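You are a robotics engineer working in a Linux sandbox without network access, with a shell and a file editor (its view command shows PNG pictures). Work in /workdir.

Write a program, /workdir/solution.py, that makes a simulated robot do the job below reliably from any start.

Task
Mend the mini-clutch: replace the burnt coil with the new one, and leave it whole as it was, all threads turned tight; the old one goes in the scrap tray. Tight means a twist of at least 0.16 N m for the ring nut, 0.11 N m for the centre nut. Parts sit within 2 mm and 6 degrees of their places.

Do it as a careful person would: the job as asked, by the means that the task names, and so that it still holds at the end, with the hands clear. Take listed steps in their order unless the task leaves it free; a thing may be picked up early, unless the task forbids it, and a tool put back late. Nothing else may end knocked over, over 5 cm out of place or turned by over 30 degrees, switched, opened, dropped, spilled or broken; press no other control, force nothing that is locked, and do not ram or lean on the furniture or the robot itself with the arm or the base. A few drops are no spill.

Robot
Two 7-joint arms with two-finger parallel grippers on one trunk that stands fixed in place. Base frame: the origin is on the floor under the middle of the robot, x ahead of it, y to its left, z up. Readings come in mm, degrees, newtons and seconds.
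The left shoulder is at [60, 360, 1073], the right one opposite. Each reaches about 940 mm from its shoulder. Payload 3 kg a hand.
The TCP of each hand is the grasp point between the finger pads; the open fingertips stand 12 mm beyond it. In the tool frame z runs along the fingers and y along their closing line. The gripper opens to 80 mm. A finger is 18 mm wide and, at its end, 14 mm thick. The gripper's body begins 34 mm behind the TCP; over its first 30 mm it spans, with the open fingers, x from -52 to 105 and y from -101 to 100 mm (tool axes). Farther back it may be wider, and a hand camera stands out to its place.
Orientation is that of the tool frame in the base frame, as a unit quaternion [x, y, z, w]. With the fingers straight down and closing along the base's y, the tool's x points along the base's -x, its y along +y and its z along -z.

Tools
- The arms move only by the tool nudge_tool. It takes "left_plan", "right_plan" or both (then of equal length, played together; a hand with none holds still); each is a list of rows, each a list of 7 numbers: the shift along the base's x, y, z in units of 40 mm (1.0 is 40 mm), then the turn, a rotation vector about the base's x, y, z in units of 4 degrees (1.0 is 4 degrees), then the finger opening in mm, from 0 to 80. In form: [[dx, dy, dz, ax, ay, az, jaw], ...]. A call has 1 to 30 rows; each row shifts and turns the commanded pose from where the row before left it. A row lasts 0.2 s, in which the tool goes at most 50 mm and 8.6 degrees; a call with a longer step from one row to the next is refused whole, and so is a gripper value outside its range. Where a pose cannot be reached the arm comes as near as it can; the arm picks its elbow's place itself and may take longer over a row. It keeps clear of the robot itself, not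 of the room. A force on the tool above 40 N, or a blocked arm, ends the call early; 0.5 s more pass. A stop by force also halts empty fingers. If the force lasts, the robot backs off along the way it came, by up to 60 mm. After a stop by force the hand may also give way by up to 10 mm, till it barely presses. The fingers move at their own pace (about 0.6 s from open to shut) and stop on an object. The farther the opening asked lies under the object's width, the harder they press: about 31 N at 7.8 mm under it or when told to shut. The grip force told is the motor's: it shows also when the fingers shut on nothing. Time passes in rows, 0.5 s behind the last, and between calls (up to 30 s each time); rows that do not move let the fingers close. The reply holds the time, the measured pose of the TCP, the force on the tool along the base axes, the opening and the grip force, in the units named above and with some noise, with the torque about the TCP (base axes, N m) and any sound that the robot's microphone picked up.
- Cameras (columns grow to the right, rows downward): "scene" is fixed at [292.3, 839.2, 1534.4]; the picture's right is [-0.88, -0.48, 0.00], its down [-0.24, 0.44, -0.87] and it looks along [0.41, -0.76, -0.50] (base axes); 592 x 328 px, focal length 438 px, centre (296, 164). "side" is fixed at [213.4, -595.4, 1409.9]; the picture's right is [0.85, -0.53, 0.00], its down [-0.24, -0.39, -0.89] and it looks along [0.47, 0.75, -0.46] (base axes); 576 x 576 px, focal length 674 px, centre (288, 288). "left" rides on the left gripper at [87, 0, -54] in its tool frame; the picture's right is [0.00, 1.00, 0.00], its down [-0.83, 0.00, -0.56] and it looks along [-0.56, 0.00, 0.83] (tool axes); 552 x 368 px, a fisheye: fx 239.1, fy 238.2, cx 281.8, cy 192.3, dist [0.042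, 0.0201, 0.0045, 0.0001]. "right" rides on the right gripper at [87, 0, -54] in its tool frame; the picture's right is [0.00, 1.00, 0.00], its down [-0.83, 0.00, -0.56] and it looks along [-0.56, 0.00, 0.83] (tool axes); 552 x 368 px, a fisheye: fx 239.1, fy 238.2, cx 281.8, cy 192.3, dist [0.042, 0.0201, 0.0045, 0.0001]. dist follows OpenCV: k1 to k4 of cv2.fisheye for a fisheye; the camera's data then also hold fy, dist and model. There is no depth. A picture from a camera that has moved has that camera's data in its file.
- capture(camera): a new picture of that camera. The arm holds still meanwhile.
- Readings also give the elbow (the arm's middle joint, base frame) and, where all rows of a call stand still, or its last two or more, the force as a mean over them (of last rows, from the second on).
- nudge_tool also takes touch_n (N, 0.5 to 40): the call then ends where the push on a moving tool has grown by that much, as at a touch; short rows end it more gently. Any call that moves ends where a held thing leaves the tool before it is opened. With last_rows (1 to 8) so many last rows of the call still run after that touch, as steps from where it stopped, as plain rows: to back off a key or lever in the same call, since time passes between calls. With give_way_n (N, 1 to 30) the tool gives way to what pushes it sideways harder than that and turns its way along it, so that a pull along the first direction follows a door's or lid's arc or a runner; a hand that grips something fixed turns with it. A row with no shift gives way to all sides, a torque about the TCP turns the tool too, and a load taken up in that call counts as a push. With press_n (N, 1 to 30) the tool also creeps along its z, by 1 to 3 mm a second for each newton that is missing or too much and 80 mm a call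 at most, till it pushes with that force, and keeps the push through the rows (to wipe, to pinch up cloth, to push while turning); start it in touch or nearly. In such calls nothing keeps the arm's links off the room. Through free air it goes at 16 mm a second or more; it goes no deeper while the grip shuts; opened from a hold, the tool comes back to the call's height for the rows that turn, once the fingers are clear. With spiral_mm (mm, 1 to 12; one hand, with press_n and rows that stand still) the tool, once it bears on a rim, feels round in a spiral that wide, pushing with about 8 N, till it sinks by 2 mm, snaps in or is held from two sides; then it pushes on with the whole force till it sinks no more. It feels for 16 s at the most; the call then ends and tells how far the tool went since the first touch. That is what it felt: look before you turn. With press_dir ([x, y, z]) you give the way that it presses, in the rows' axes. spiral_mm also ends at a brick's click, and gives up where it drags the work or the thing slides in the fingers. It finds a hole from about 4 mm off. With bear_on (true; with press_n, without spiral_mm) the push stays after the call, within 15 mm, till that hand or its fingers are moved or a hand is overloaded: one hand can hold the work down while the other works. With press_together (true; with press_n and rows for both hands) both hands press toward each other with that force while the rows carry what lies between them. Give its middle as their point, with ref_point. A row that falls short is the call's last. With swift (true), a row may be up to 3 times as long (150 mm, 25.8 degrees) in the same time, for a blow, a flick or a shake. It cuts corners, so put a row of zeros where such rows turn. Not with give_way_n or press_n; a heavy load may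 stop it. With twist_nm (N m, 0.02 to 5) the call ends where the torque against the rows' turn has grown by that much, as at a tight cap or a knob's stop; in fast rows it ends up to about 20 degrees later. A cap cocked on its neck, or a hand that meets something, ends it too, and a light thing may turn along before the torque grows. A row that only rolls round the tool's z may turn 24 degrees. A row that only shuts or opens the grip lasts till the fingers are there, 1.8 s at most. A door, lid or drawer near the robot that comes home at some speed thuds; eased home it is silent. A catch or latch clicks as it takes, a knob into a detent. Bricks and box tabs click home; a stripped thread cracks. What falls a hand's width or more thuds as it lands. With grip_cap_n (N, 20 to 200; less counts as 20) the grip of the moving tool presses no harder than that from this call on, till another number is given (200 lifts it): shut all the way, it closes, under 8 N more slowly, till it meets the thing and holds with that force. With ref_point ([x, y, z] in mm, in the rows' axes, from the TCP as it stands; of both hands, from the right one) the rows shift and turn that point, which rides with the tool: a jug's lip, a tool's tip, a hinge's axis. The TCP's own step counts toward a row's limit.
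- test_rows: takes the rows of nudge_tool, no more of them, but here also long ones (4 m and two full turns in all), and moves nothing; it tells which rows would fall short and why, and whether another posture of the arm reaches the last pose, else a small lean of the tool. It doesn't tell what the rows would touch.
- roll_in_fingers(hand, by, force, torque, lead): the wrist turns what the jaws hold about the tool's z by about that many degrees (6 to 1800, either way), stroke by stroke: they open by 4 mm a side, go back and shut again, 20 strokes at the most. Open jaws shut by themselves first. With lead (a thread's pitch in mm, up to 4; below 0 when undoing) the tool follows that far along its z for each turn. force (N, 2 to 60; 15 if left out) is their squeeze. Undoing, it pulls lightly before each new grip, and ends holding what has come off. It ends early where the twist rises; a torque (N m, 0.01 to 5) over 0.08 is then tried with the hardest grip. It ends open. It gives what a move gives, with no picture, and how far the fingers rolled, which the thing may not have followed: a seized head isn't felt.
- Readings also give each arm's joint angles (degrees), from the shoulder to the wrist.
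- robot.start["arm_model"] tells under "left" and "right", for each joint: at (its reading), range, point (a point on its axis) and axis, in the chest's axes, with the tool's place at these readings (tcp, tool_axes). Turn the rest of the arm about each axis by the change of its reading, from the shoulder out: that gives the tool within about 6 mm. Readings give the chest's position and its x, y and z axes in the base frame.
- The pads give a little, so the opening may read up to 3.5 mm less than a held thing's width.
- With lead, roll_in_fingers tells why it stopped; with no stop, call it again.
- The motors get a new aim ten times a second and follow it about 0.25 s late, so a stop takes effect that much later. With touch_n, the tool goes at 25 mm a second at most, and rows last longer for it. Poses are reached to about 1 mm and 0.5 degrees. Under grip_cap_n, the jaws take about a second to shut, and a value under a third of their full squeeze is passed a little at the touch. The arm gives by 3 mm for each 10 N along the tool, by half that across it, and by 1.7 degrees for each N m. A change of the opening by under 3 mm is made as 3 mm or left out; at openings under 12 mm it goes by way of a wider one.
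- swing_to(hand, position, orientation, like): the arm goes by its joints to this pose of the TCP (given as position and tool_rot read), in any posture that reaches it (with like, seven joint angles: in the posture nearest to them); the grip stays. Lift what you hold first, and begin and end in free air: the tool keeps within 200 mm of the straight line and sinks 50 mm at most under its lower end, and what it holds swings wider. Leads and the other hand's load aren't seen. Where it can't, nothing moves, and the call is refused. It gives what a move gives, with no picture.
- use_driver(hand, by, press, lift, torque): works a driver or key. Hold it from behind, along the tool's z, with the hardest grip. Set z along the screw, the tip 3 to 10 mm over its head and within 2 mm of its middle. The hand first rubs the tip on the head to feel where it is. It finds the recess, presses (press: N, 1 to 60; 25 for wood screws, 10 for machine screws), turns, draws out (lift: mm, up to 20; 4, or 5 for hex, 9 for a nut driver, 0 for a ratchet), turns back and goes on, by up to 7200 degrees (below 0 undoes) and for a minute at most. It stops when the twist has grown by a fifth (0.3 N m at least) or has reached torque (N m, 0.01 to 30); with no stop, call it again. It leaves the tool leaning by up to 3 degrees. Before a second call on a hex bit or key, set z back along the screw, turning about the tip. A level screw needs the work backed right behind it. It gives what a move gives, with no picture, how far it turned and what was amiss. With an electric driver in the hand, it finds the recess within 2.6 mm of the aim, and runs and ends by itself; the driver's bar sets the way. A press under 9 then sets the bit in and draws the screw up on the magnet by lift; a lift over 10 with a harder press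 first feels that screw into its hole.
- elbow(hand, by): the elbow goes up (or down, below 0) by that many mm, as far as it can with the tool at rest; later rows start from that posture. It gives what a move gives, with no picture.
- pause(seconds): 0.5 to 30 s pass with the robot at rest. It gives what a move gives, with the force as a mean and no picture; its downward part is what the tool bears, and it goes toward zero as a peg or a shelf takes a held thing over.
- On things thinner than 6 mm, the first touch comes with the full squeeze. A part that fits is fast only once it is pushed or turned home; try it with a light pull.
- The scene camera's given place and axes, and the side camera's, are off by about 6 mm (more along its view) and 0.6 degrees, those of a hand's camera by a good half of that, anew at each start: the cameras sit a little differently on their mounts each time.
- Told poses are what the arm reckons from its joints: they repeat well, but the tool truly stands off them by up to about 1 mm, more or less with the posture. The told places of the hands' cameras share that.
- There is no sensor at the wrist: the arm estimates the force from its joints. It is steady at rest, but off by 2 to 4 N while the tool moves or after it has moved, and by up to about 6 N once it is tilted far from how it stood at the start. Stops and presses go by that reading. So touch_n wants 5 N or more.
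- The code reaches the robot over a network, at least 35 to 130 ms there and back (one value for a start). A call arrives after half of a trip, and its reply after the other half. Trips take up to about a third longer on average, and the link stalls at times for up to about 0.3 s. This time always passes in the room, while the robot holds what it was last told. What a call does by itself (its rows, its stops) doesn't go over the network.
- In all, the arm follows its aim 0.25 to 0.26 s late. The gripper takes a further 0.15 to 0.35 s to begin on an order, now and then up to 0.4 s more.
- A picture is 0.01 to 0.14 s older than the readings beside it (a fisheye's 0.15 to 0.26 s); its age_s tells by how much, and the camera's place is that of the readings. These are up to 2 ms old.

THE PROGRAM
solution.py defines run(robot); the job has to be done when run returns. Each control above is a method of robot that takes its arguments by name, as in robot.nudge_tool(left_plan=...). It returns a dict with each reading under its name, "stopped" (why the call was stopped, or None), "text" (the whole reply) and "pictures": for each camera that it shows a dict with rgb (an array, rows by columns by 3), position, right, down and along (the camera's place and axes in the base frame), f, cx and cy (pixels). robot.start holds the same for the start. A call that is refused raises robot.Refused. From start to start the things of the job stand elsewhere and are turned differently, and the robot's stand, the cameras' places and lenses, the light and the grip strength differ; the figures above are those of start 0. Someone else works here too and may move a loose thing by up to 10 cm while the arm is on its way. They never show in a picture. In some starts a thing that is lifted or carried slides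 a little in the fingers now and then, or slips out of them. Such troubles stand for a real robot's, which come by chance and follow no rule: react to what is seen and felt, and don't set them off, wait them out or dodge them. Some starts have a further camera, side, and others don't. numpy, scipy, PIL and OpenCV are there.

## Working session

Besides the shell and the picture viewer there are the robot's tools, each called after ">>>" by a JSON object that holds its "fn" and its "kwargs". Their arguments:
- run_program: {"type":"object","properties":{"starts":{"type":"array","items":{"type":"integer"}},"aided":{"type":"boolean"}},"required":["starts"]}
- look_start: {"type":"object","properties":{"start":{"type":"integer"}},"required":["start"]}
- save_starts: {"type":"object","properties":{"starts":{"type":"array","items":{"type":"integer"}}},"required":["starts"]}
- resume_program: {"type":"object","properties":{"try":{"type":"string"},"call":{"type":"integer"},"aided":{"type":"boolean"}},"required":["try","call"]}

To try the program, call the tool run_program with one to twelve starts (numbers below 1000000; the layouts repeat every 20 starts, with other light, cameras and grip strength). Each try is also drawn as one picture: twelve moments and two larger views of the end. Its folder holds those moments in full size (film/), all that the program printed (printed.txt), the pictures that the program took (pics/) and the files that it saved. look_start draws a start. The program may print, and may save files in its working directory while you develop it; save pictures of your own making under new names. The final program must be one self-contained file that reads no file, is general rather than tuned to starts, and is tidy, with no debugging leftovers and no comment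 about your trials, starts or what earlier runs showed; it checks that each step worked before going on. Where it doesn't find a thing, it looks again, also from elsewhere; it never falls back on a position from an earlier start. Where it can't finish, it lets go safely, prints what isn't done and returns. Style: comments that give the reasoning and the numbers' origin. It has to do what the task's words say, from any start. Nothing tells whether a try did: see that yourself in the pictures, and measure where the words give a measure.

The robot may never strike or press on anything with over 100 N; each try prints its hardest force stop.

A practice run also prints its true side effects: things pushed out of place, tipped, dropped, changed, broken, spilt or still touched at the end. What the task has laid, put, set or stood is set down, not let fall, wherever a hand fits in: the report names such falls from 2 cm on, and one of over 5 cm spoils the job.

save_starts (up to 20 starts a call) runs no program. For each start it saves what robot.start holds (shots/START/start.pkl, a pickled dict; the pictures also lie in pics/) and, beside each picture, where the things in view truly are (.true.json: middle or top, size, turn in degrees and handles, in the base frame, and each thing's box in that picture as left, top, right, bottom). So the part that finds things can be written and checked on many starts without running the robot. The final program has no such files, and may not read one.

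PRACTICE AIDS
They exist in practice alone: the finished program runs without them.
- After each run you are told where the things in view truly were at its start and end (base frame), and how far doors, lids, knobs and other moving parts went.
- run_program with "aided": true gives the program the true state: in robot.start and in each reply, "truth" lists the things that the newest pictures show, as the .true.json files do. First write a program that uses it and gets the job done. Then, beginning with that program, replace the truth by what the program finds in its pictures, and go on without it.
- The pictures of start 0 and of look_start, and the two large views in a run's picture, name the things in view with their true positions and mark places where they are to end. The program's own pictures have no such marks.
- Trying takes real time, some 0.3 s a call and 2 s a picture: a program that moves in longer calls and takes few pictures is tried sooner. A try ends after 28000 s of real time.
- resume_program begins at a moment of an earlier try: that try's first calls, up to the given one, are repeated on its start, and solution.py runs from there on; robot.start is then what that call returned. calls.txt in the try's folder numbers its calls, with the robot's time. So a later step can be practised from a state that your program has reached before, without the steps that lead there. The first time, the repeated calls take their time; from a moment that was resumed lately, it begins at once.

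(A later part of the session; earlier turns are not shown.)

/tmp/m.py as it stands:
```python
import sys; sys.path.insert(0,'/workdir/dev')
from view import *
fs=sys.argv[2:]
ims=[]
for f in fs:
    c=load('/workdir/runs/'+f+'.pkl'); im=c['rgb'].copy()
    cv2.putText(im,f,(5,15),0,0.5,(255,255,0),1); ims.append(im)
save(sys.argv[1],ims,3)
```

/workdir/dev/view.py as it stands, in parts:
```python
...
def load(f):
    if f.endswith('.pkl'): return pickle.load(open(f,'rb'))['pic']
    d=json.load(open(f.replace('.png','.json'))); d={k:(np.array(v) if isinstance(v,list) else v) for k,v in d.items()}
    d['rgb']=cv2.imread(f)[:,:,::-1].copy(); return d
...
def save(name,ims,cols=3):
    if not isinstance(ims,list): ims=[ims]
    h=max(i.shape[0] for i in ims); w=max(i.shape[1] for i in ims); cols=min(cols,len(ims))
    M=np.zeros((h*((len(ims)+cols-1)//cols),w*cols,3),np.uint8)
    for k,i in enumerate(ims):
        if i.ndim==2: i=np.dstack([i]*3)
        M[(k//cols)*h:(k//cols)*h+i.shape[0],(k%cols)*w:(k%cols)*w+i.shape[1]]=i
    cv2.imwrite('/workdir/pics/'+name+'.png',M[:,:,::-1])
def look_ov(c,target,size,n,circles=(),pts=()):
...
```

View /workdir/pics/a.png

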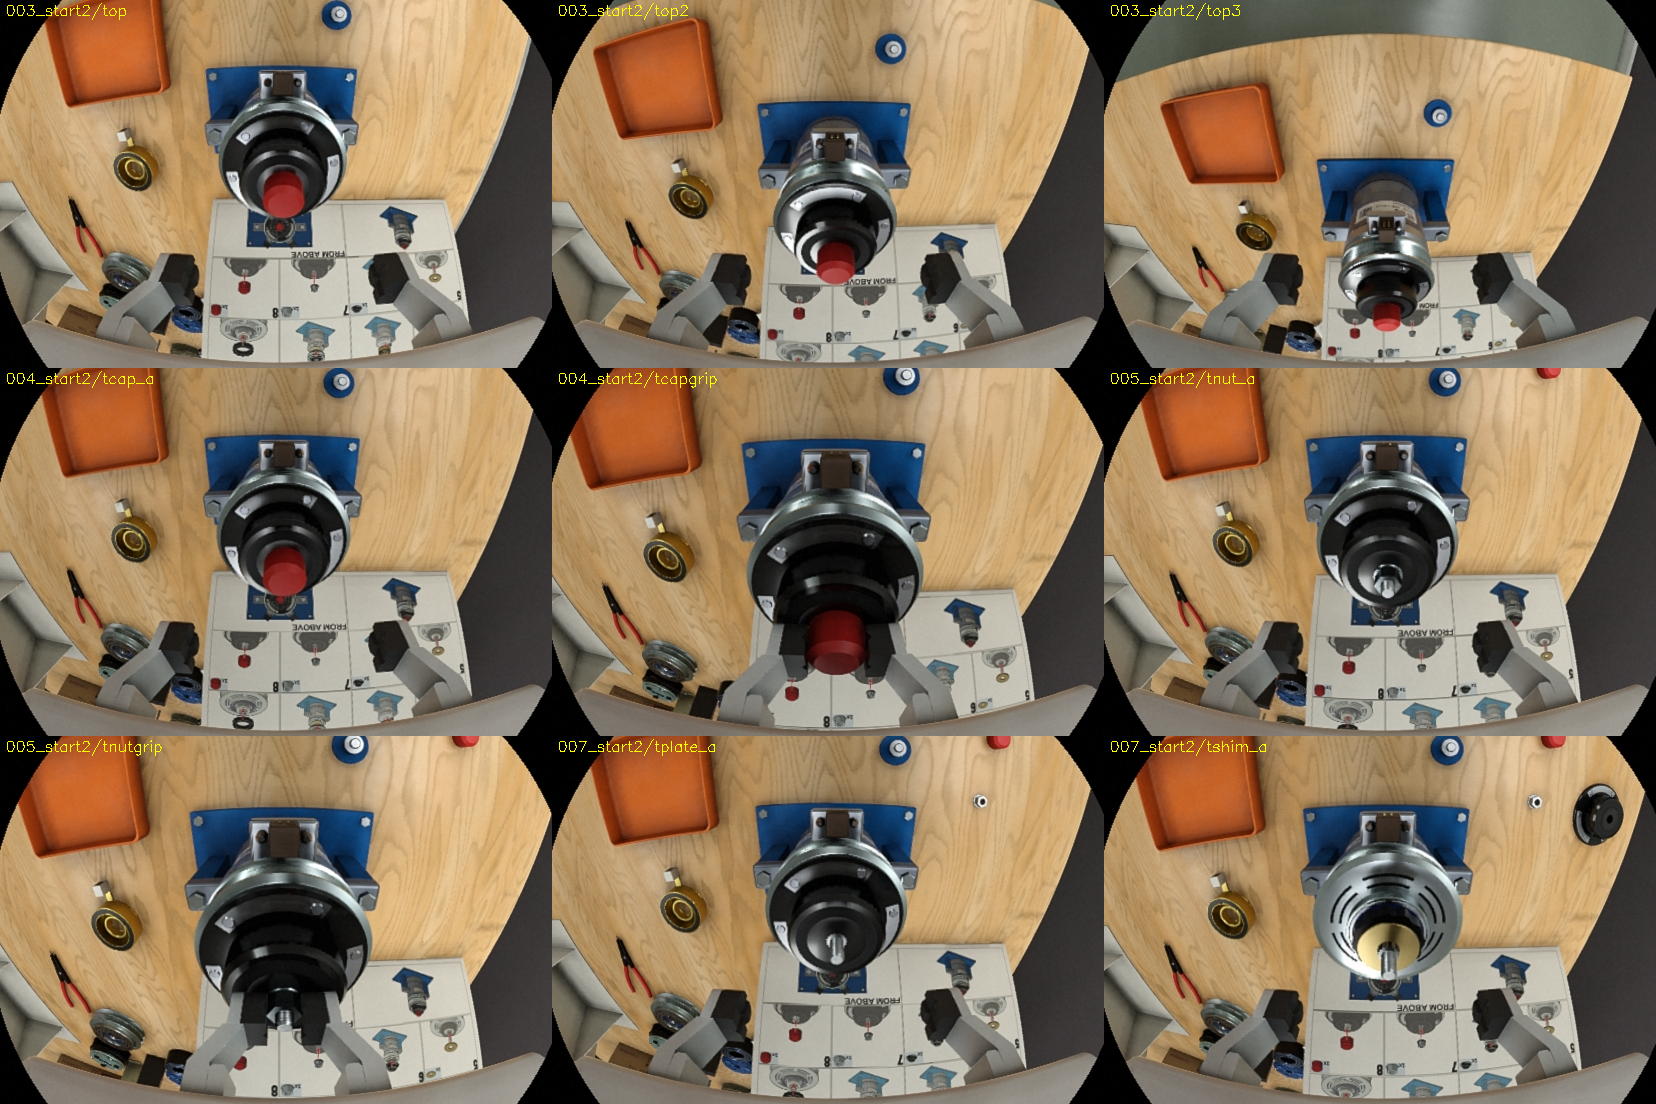

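View /workdir/pics/b.png

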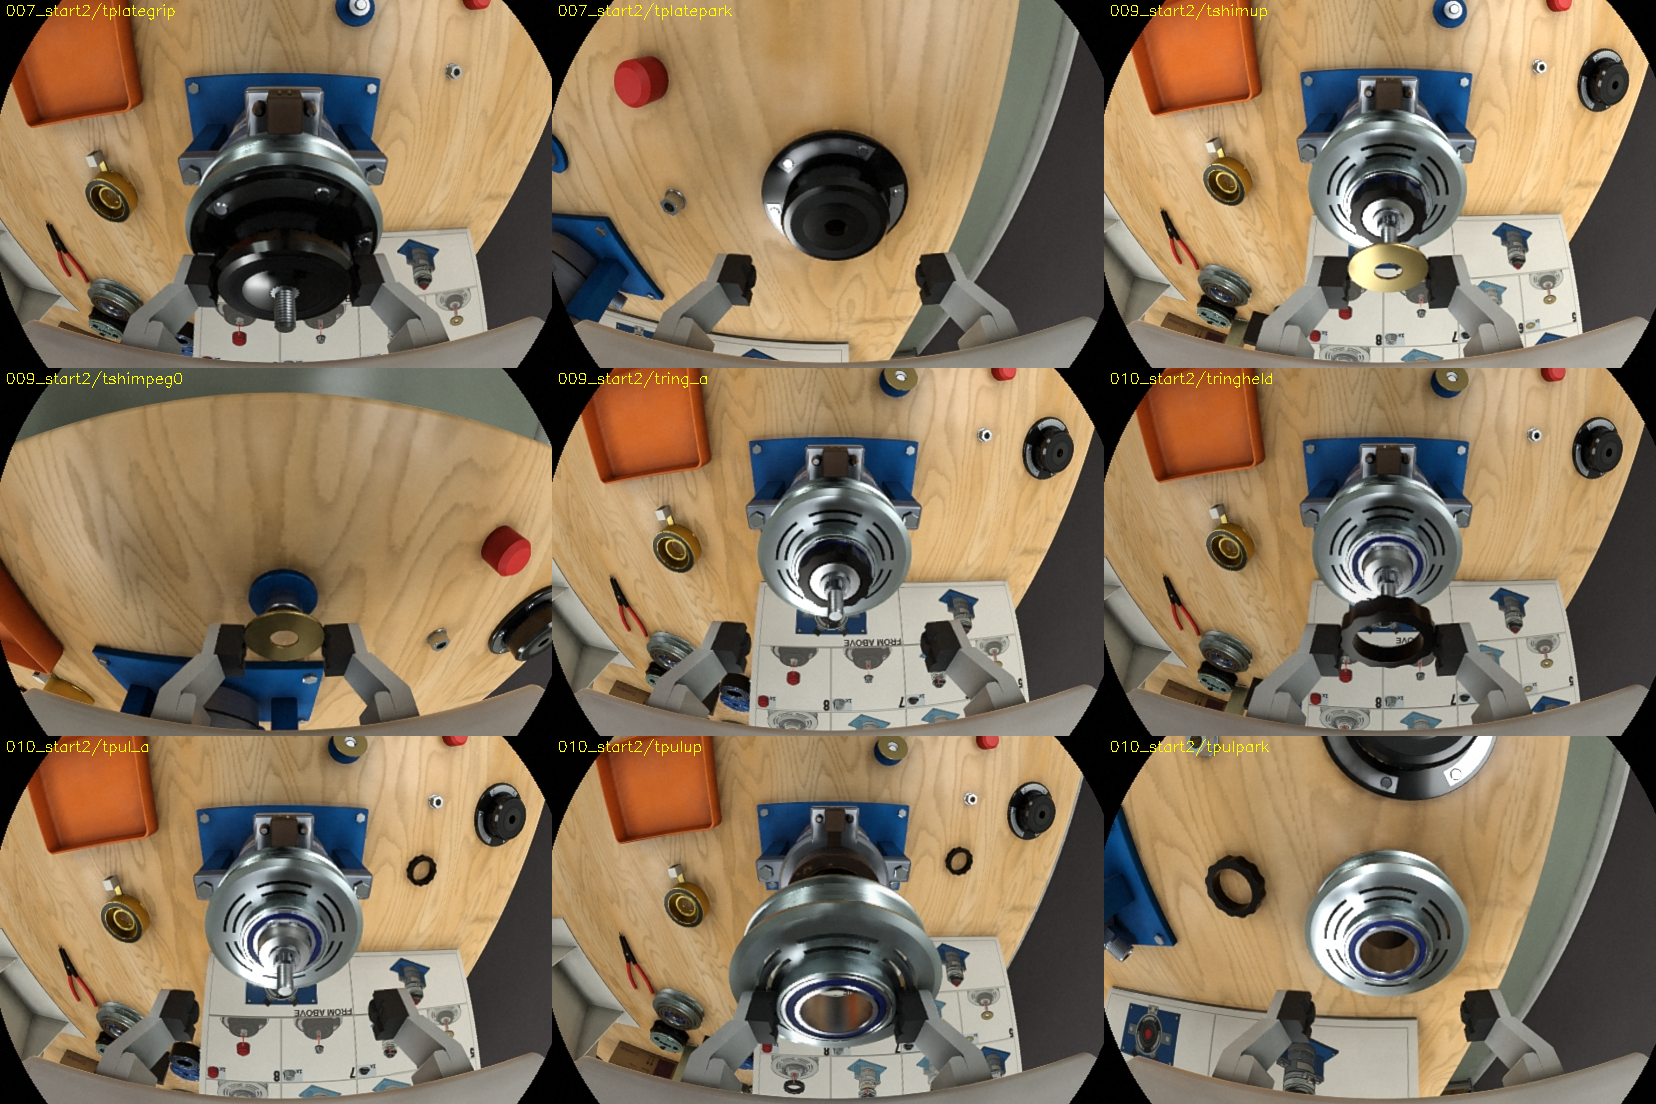

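```bash
cd /workdir && python3 /tmp/m.py a 011_start2/tlean0 011_start2/lean1 011_start2/tcoilup 013_start2/bare0 013_start2/tnew0 013_start2/new1 013_start2/tnewheld 013_start2/tins0 014_start2/tcoilin
```

```text
(no output)
```

View /workdir/pics/a.png

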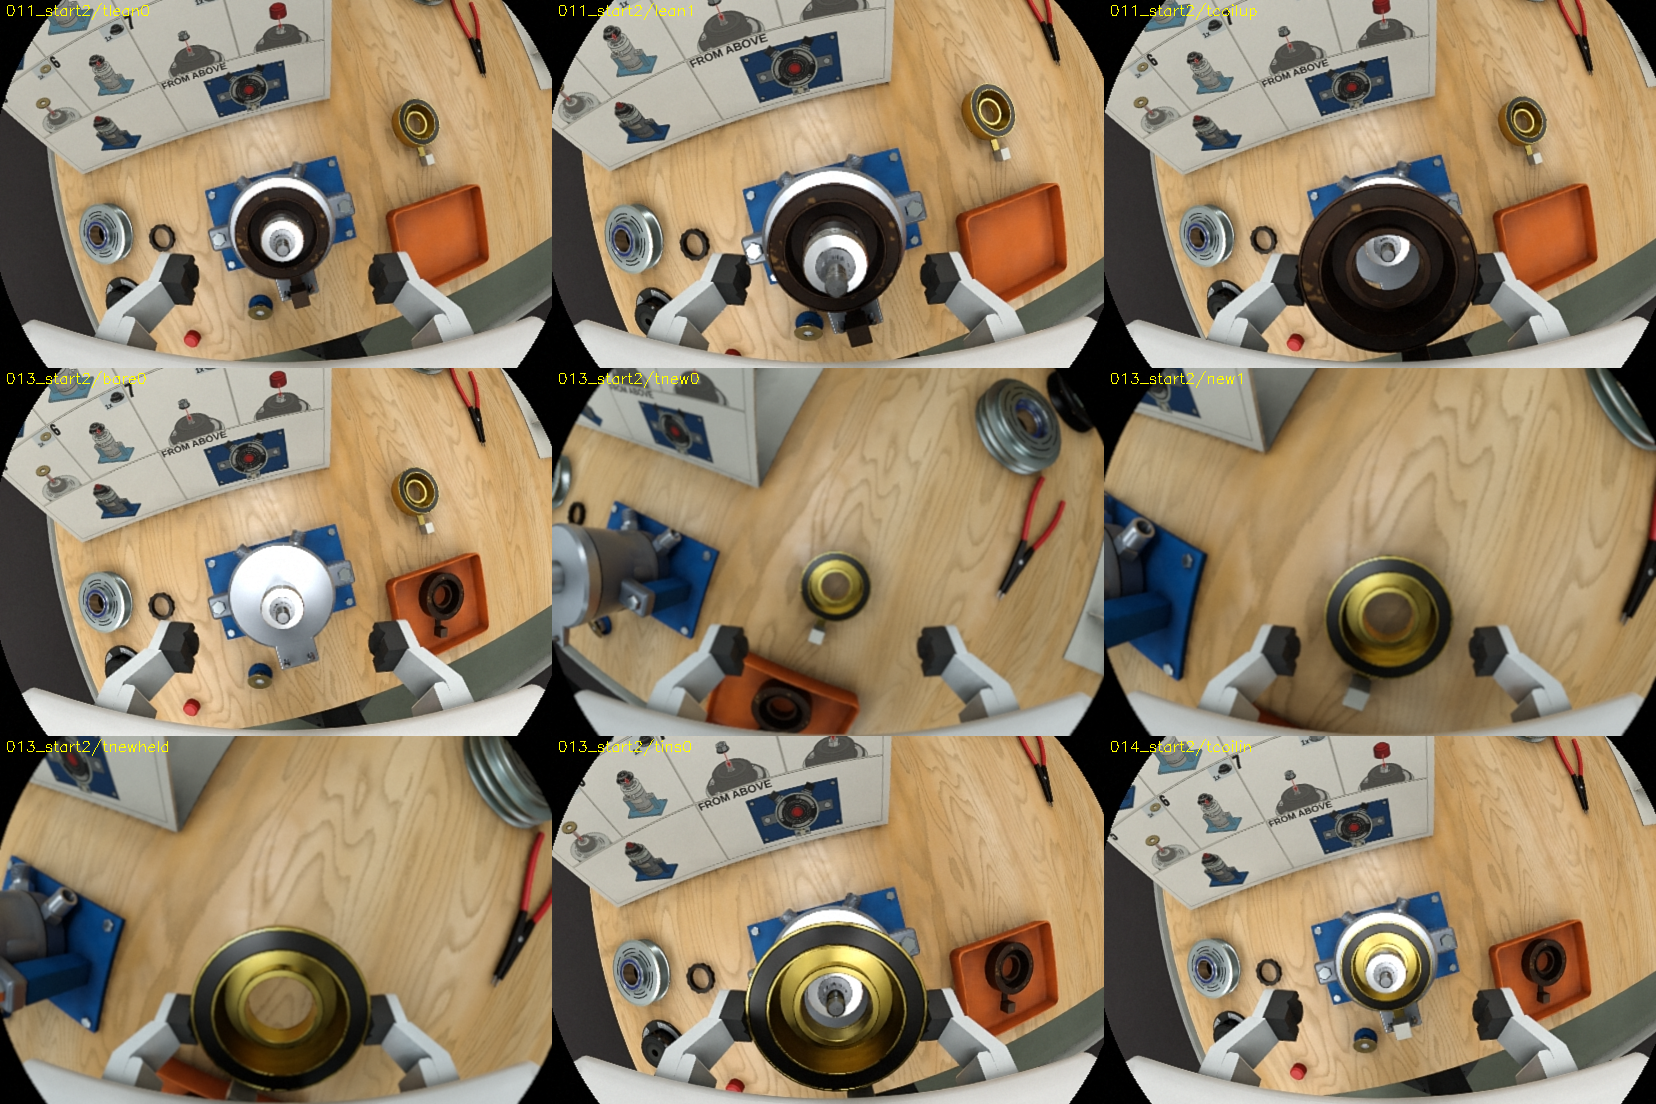

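View /workdir/pics/m_left_0.png

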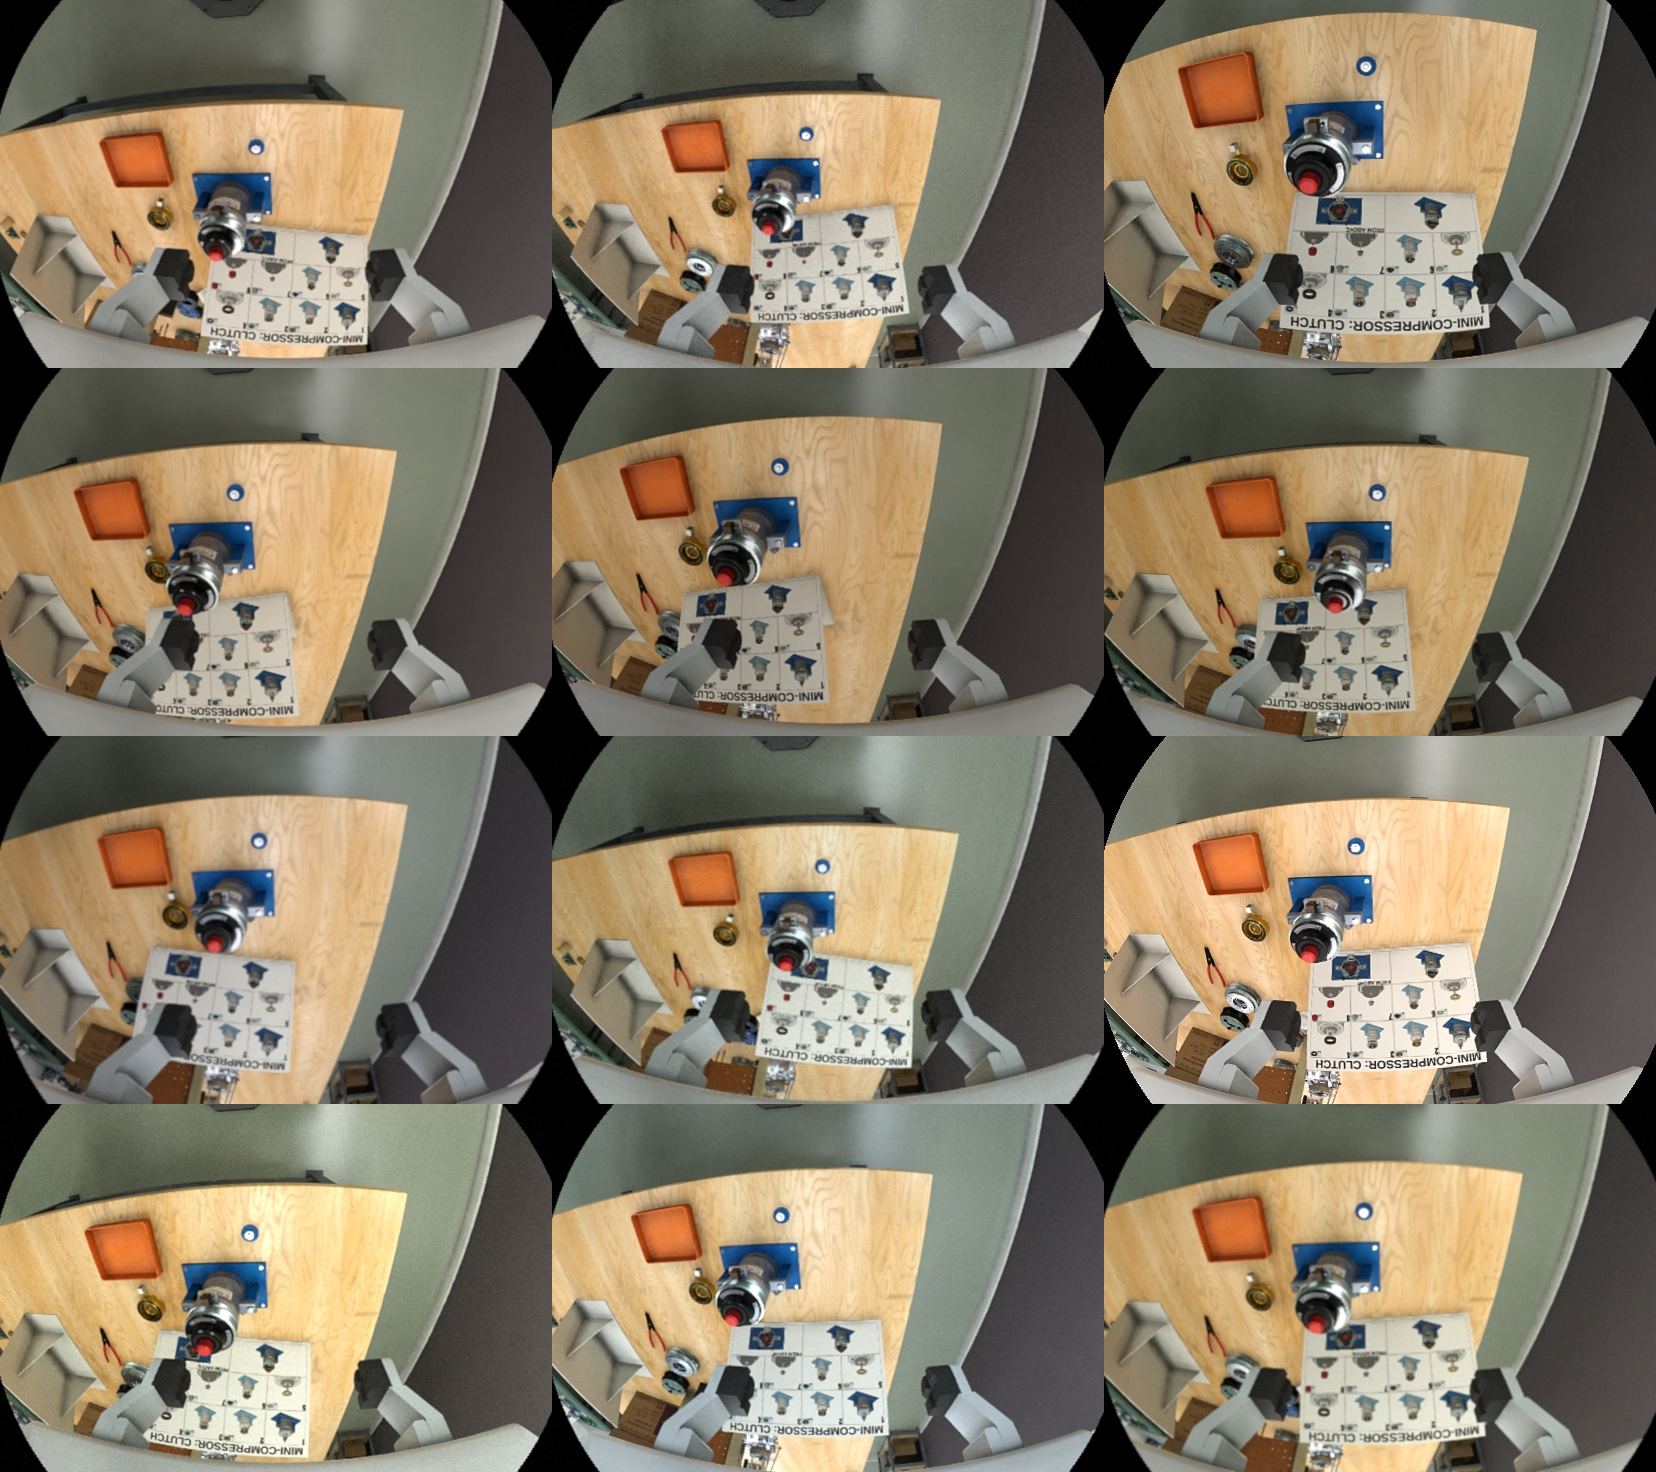

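```bash
cd /workdir && cat > /tmp/l.py <<'E'
import json,glob,pickle,numpy as np
for s in range(20):
    th={}
    for f in glob.glob(f'shots/{s}/pics/*.true.json'):
        for t in json.load(open(f))['things']: th[t['name']]=t
    st=pickle.load(open(f'shots/{s}/start.pkl','rb'))
    C=np.array(th['dust cap']['centre'][:2]); n=th['new coil']; a=np.radians(n['yaw']+90)
    N=np.array(n['centre'][:2])+15*np.array([np.cos(a),np.sin(a)])
    print(s,C,'N',N.round(0),'rel',(N-C).round(0),'phi',n['yaw']+90,'dR',np.hypot(*(N-[60,-360])).round(),'azR',np.degrees(np.arctan2(N[1]+360,N[0]-60)).round(),'L',st['left_position'],'R',st['right_position'],list(st['pictures']),st['chest position'])
print(st.keys()); print(st['text']); print(st['arm_model']['right'])
E
python3 /tmp/l.py
cat > /tmp/r.py <<'E'
import sys; sys.path.insert(0,'/workdir/dev')
from view import *
C=np.array([720,90,0.])
ims=[]
for f,t,s in [('runs/011_start2/leanS.pkl',[720,90,920],260),('runs/013_start2/tnew0.pkl',[720,90,900],260),('runs/013_start2/bare0.pkl',[720,90,920],260),('runs/003_start2/top3.pkl',[720,90,920],260)]:
    c=load(f); 
    pts=[[720+dx,90+dy,z] for dx,dy,z in [(-15,-80,925),(15,-80,925),(-15,80,925),(15,80,925),(70,-30,880),(70,30,880),(-63,-96,850),(58,-96,850),(-70,0,990)]]
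    ims.append(look_ov(c,t,s,700,pts=pts))
save('a',ims,2)
E
python3 /tmp/r.py
```

```text
0 [720. 140.] N [796. -81.] rel [  76. -221.] phi -18.0 dR 787.0 azR 21.0 L [469.9, 260.6, 1262.2] R [467.8, -129.2, 1305.0] ['scene', 'right', 'left', 'side'] [0.0, 0.2, 1073.0]
1 [720.  90.] N [ 806. -105.] rel [  86. -195.] phi -6.0 dR 788.0 azR 19.0 L [489.1, 221.8, 1326.2] R [610.6, -324.5, 1283.9] ['scene', 'right', 'left', 'side'] [0.0, -0.0, 1073.1]
2 [720.  90.] N [ 798. -142.] rel [  78. -232.] phi 3.0 dR 769.0 azR 16.0 L [644.8, 188.4, 1234.4] R [518.3, -307.7, 1223.2] ['scene', 'right', 'left', 'side'] [0.0, 0.2, 1073.2]
3 [720.  90.] N [782. -61.] rel [  62. -151.] phi 9.0 dR 781.0 azR 23.0 L [533.4, 247.3, 1240.7] R [549.1, -241.8, 1278.4] ['scene', 'right', 'left', 'side'] [-0.1, -0.1, 1073.1]
4 [720.  90.] N [785. -95.] rel [  65. -185.] phi -11.0 dR 772.0 azR 20.0 L [585.2, 255.5, 1256.0] R [601.3, -210.0, 1225.1] ['scene', 'right', 'left', 'side'] [0.2, 0.1, 1073.2]
5 [720.  90.] N [788. -72.] rel [  68. -162.] phi 2.0 dR 783.0 azR 22.0 L [533.3, 172.6, 1257.4] R [547.7, -255.5, 1324.5] ['scene', 'right', 'left', 'side'] [0.0, -0.0, 1073.1]
6 [720.  90.] N [773. -65.] rel [  53. -155.] phi -1.0 dR 772.0 azR 22.0 L [560.1, 203.9, 1298.8] R [608.0, -253.0, 1268.4] ['scene', 'right', 'left', 'side'] [0.2, 0.0, 1073.0]
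7 [720. 140.] N [781. -71.] rel [  61. -211.] phi -26.0 dR 777.0 azR 22.0 L [494.7, 229.8, 1312.0] R [499.2, -164.5, 1249.5] ['scene', 'right', 'left', 'side'] [-0.2, 0.1, 1072.9]
8 [720. 190.] N [791. -25.] rel [  71. -215.] phi -1.0 dR 804.0 azR 25.0 L [560.3, 314.8, 1273.3] R [491.0, -198.6, 1315.1] ['scene', 'right', 'left', 'side'] [0.0, -0.1, 1073.1]
9 [720.  90.] N [ 780. -118.] rel [  60. -208.] phi 9.0 dR 760.0 azR 19.0 L [523.8, 211.5, 1242.9] R [559.7, -296.5, 1300.6] ['scene', 'right', 'left', 'side'] [0.2, 0.1, 1073.0]
10 [720.  90.] N [781. -86.] rel [  61. -176.] phi -6.0 dR 771.0 azR 21.0 L [554.3, 270.2, 1286.8] R [585.8, -301.9, 1328.5] ['scene', 'right', 'left', 'side'] [0.3, -0.1, 1073.1]
11 [720.  40.] N [ 793. -168.] rel [  73. -208.] phi 9.0 dR 758.0 azR 15.0 L [565.9, 144.3, 1259.6] R [607.7, -323.0, 1282.0] ['scene', 'right', 'left', 'side'] [0.1, -0.0, 1072.9]
12 [720.  90.] N [ 779. -112.] rel [  59. -202.] phi -13.0 dR 760.0 azR 19.0 L [592.5, 189.3, 1225.8] R [451.3, -177.2, 1325.5] ['scene', 'right', 'left', 'side'] [0.1, 0.1, 1072.9]
13 [720.  90.] N [ 780. -142.] rel [  60. -232.] phi 3.0 dR 752.0 azR 17.0 L [557.0, 201.0, 1228.5] R [528.6, -296.8, 1260.1] ['scene', 'right', 'left', 'side'] [0.1, 0.1, 1073.2]
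14 [720.  90.] N [782. -89.] rel [  62. -179.] phi 20.0 dR 771.0 azR 21.0 L [496.6, 164.9, 1304.9] R [505.9, -280.5, 1224.4] ['scene', 'right', 'left', 'side'] [-0.0, 0.1, 1073.1]
15 [720.  40.] N [ 798. -194.] rel [  78. -234.] phi -22.0 dR 756.0 azR 13.0 L [464.6, 139.8, 1314.2] R [485.4, -214.2, 1324.1] ['scene', 'right', 'left', 'side'] [0.0, -0.0, 1072.9]
16 [720.  90.] N [ 786. -155.] rel [  66. -245.] phi -23.0 dR 754.0 azR 16.0 L [551.6, 175.2, 1289.9] R [596.9, -261.5, 1238.4] ['scene', 'right', 'left', 'side'] [0.2, 0.3, 1072.9]
17 [720.  90.] N [ 781. -151.] rel [  61. -241.] phi -1.0 dR 751.0 azR 16.0 L [464.4, 140.5, 1326.7] R [453.9, -172.2, 1272.2] ['scene', 'right', 'left', 'side'] [-0.1, -0.1, 1073.1]
18 [720. 190.] N [798.  35.] rel [  78. -155.] phi 6.0 dR 837.0 azR 28.0 L [535.5, 331.9, 1248.5] R [473.6, -106.0, 1327.6] ['scene', 'right', 'left', 'side'] [-0.0, 0.2, 1073.0]
19 [720.  90.] N [ 774. -138.] rel [  54. -228.] phi 7.0 dR 748.0 azR 17.0 L [515.0, 193.6, 1279.3] R [590.4, -270.4, 1234.6] ['scene', 'right', 'left', 'side'] [-0.1, -0.0, 1073.1]
dict_keys(['stopped', 'text', 'time', 'left_position', 'left_tool_rot', 'left_force', 'left_wrist_torque', 'left_grip_width', 'left_grasp_force', 'left_joint angles', 'left_elbow', 'right_position', 'right_tool_rot', 'right_force', 'right_wrist_torque', 'right_grip_width', 'right_grasp_force', 'right_joint angles', 'right_elbow', 'chest position', 'chest axes', 'pictures', 'arm_model'])
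time: 0.0
left_position: [515.0, 193.6, 1279.3]
left_tool_rot: [0.0, 1.0, 0.0, 0.0]
left_force: [0.0, 0.0, 0.0]
left_wrist_torque: [0.01, 0.0, -0.02]
left_grip_width: 80.1
left_grasp_force: 0.1
left_joint angles: [12.3, -12.4, 6.7, 101.6, 1.4, 90.7, 18.9]
left_elbow: [70.0, 348.0, 1398.9]
right_position: [590.4, -270.4, 1234.6]
right_tool_rot: [0.0, 1.0, 0.0, 0.0]
right_force: [0.0, 0.0, 0.0]
right_wrist_torque: [0.0, 0.0, 0.0]
right_grip_width: 80.1
right_grasp_force: 0.1
right_joint angles: [5.7, -4.0, 3.7, 99.2, 0.2, 84.8, 9.4]
right_elbow: [119.0, -349.0, 1393.9]
chest position: [-0.1, -0.0, 1073.1]
chest axes: [[1.0, 0.0, 0.0], [0.0, 1.0, 0.0], [0.0, 0.0, 1.0]]
{'at': [5.71, -4.04, 3.72, 99.21, 0.25, 84.8, 9.43], 'range': [[-164.0, 164.0], [-99.0, 99.0], [-164.0, 164.0], [6.0, 174.0], [-164.0, 164.0], [-33.0, 179.0], [-209.0, 119.0]], 'point': [[60.0, -360.0, 0.0], [60.0, -360.0, 0.0], [37.9, -362.2, 315.2], [119.0, -348.7, 321.0], [503.6, -284.7, 368.5], [503.6, -284.7, 368.5], [590.5, -270.4, 261.6]], 'axis': [[0.0, 0.0, 1.0], [-0.0994, 0.995, 0.0], [-0.0701, -0.007, 0.9975], [-0.1636, 0.9865, -0.0046], [0.9826, 0.1625, -0.0903], [-0.1632, 0.9866, -0.0002], [0.0005, -0.0002, -1.0]], 'slides': [False, False, False, False, False, False, False], 'tcp': [590.6, -270.4, 161.6], 'tool_axes': [[-1.0, 0.0006, -0.0005], [0.0006, 1.0, -0.0002], [0.0005, -0.0002, -1.0]]}
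```

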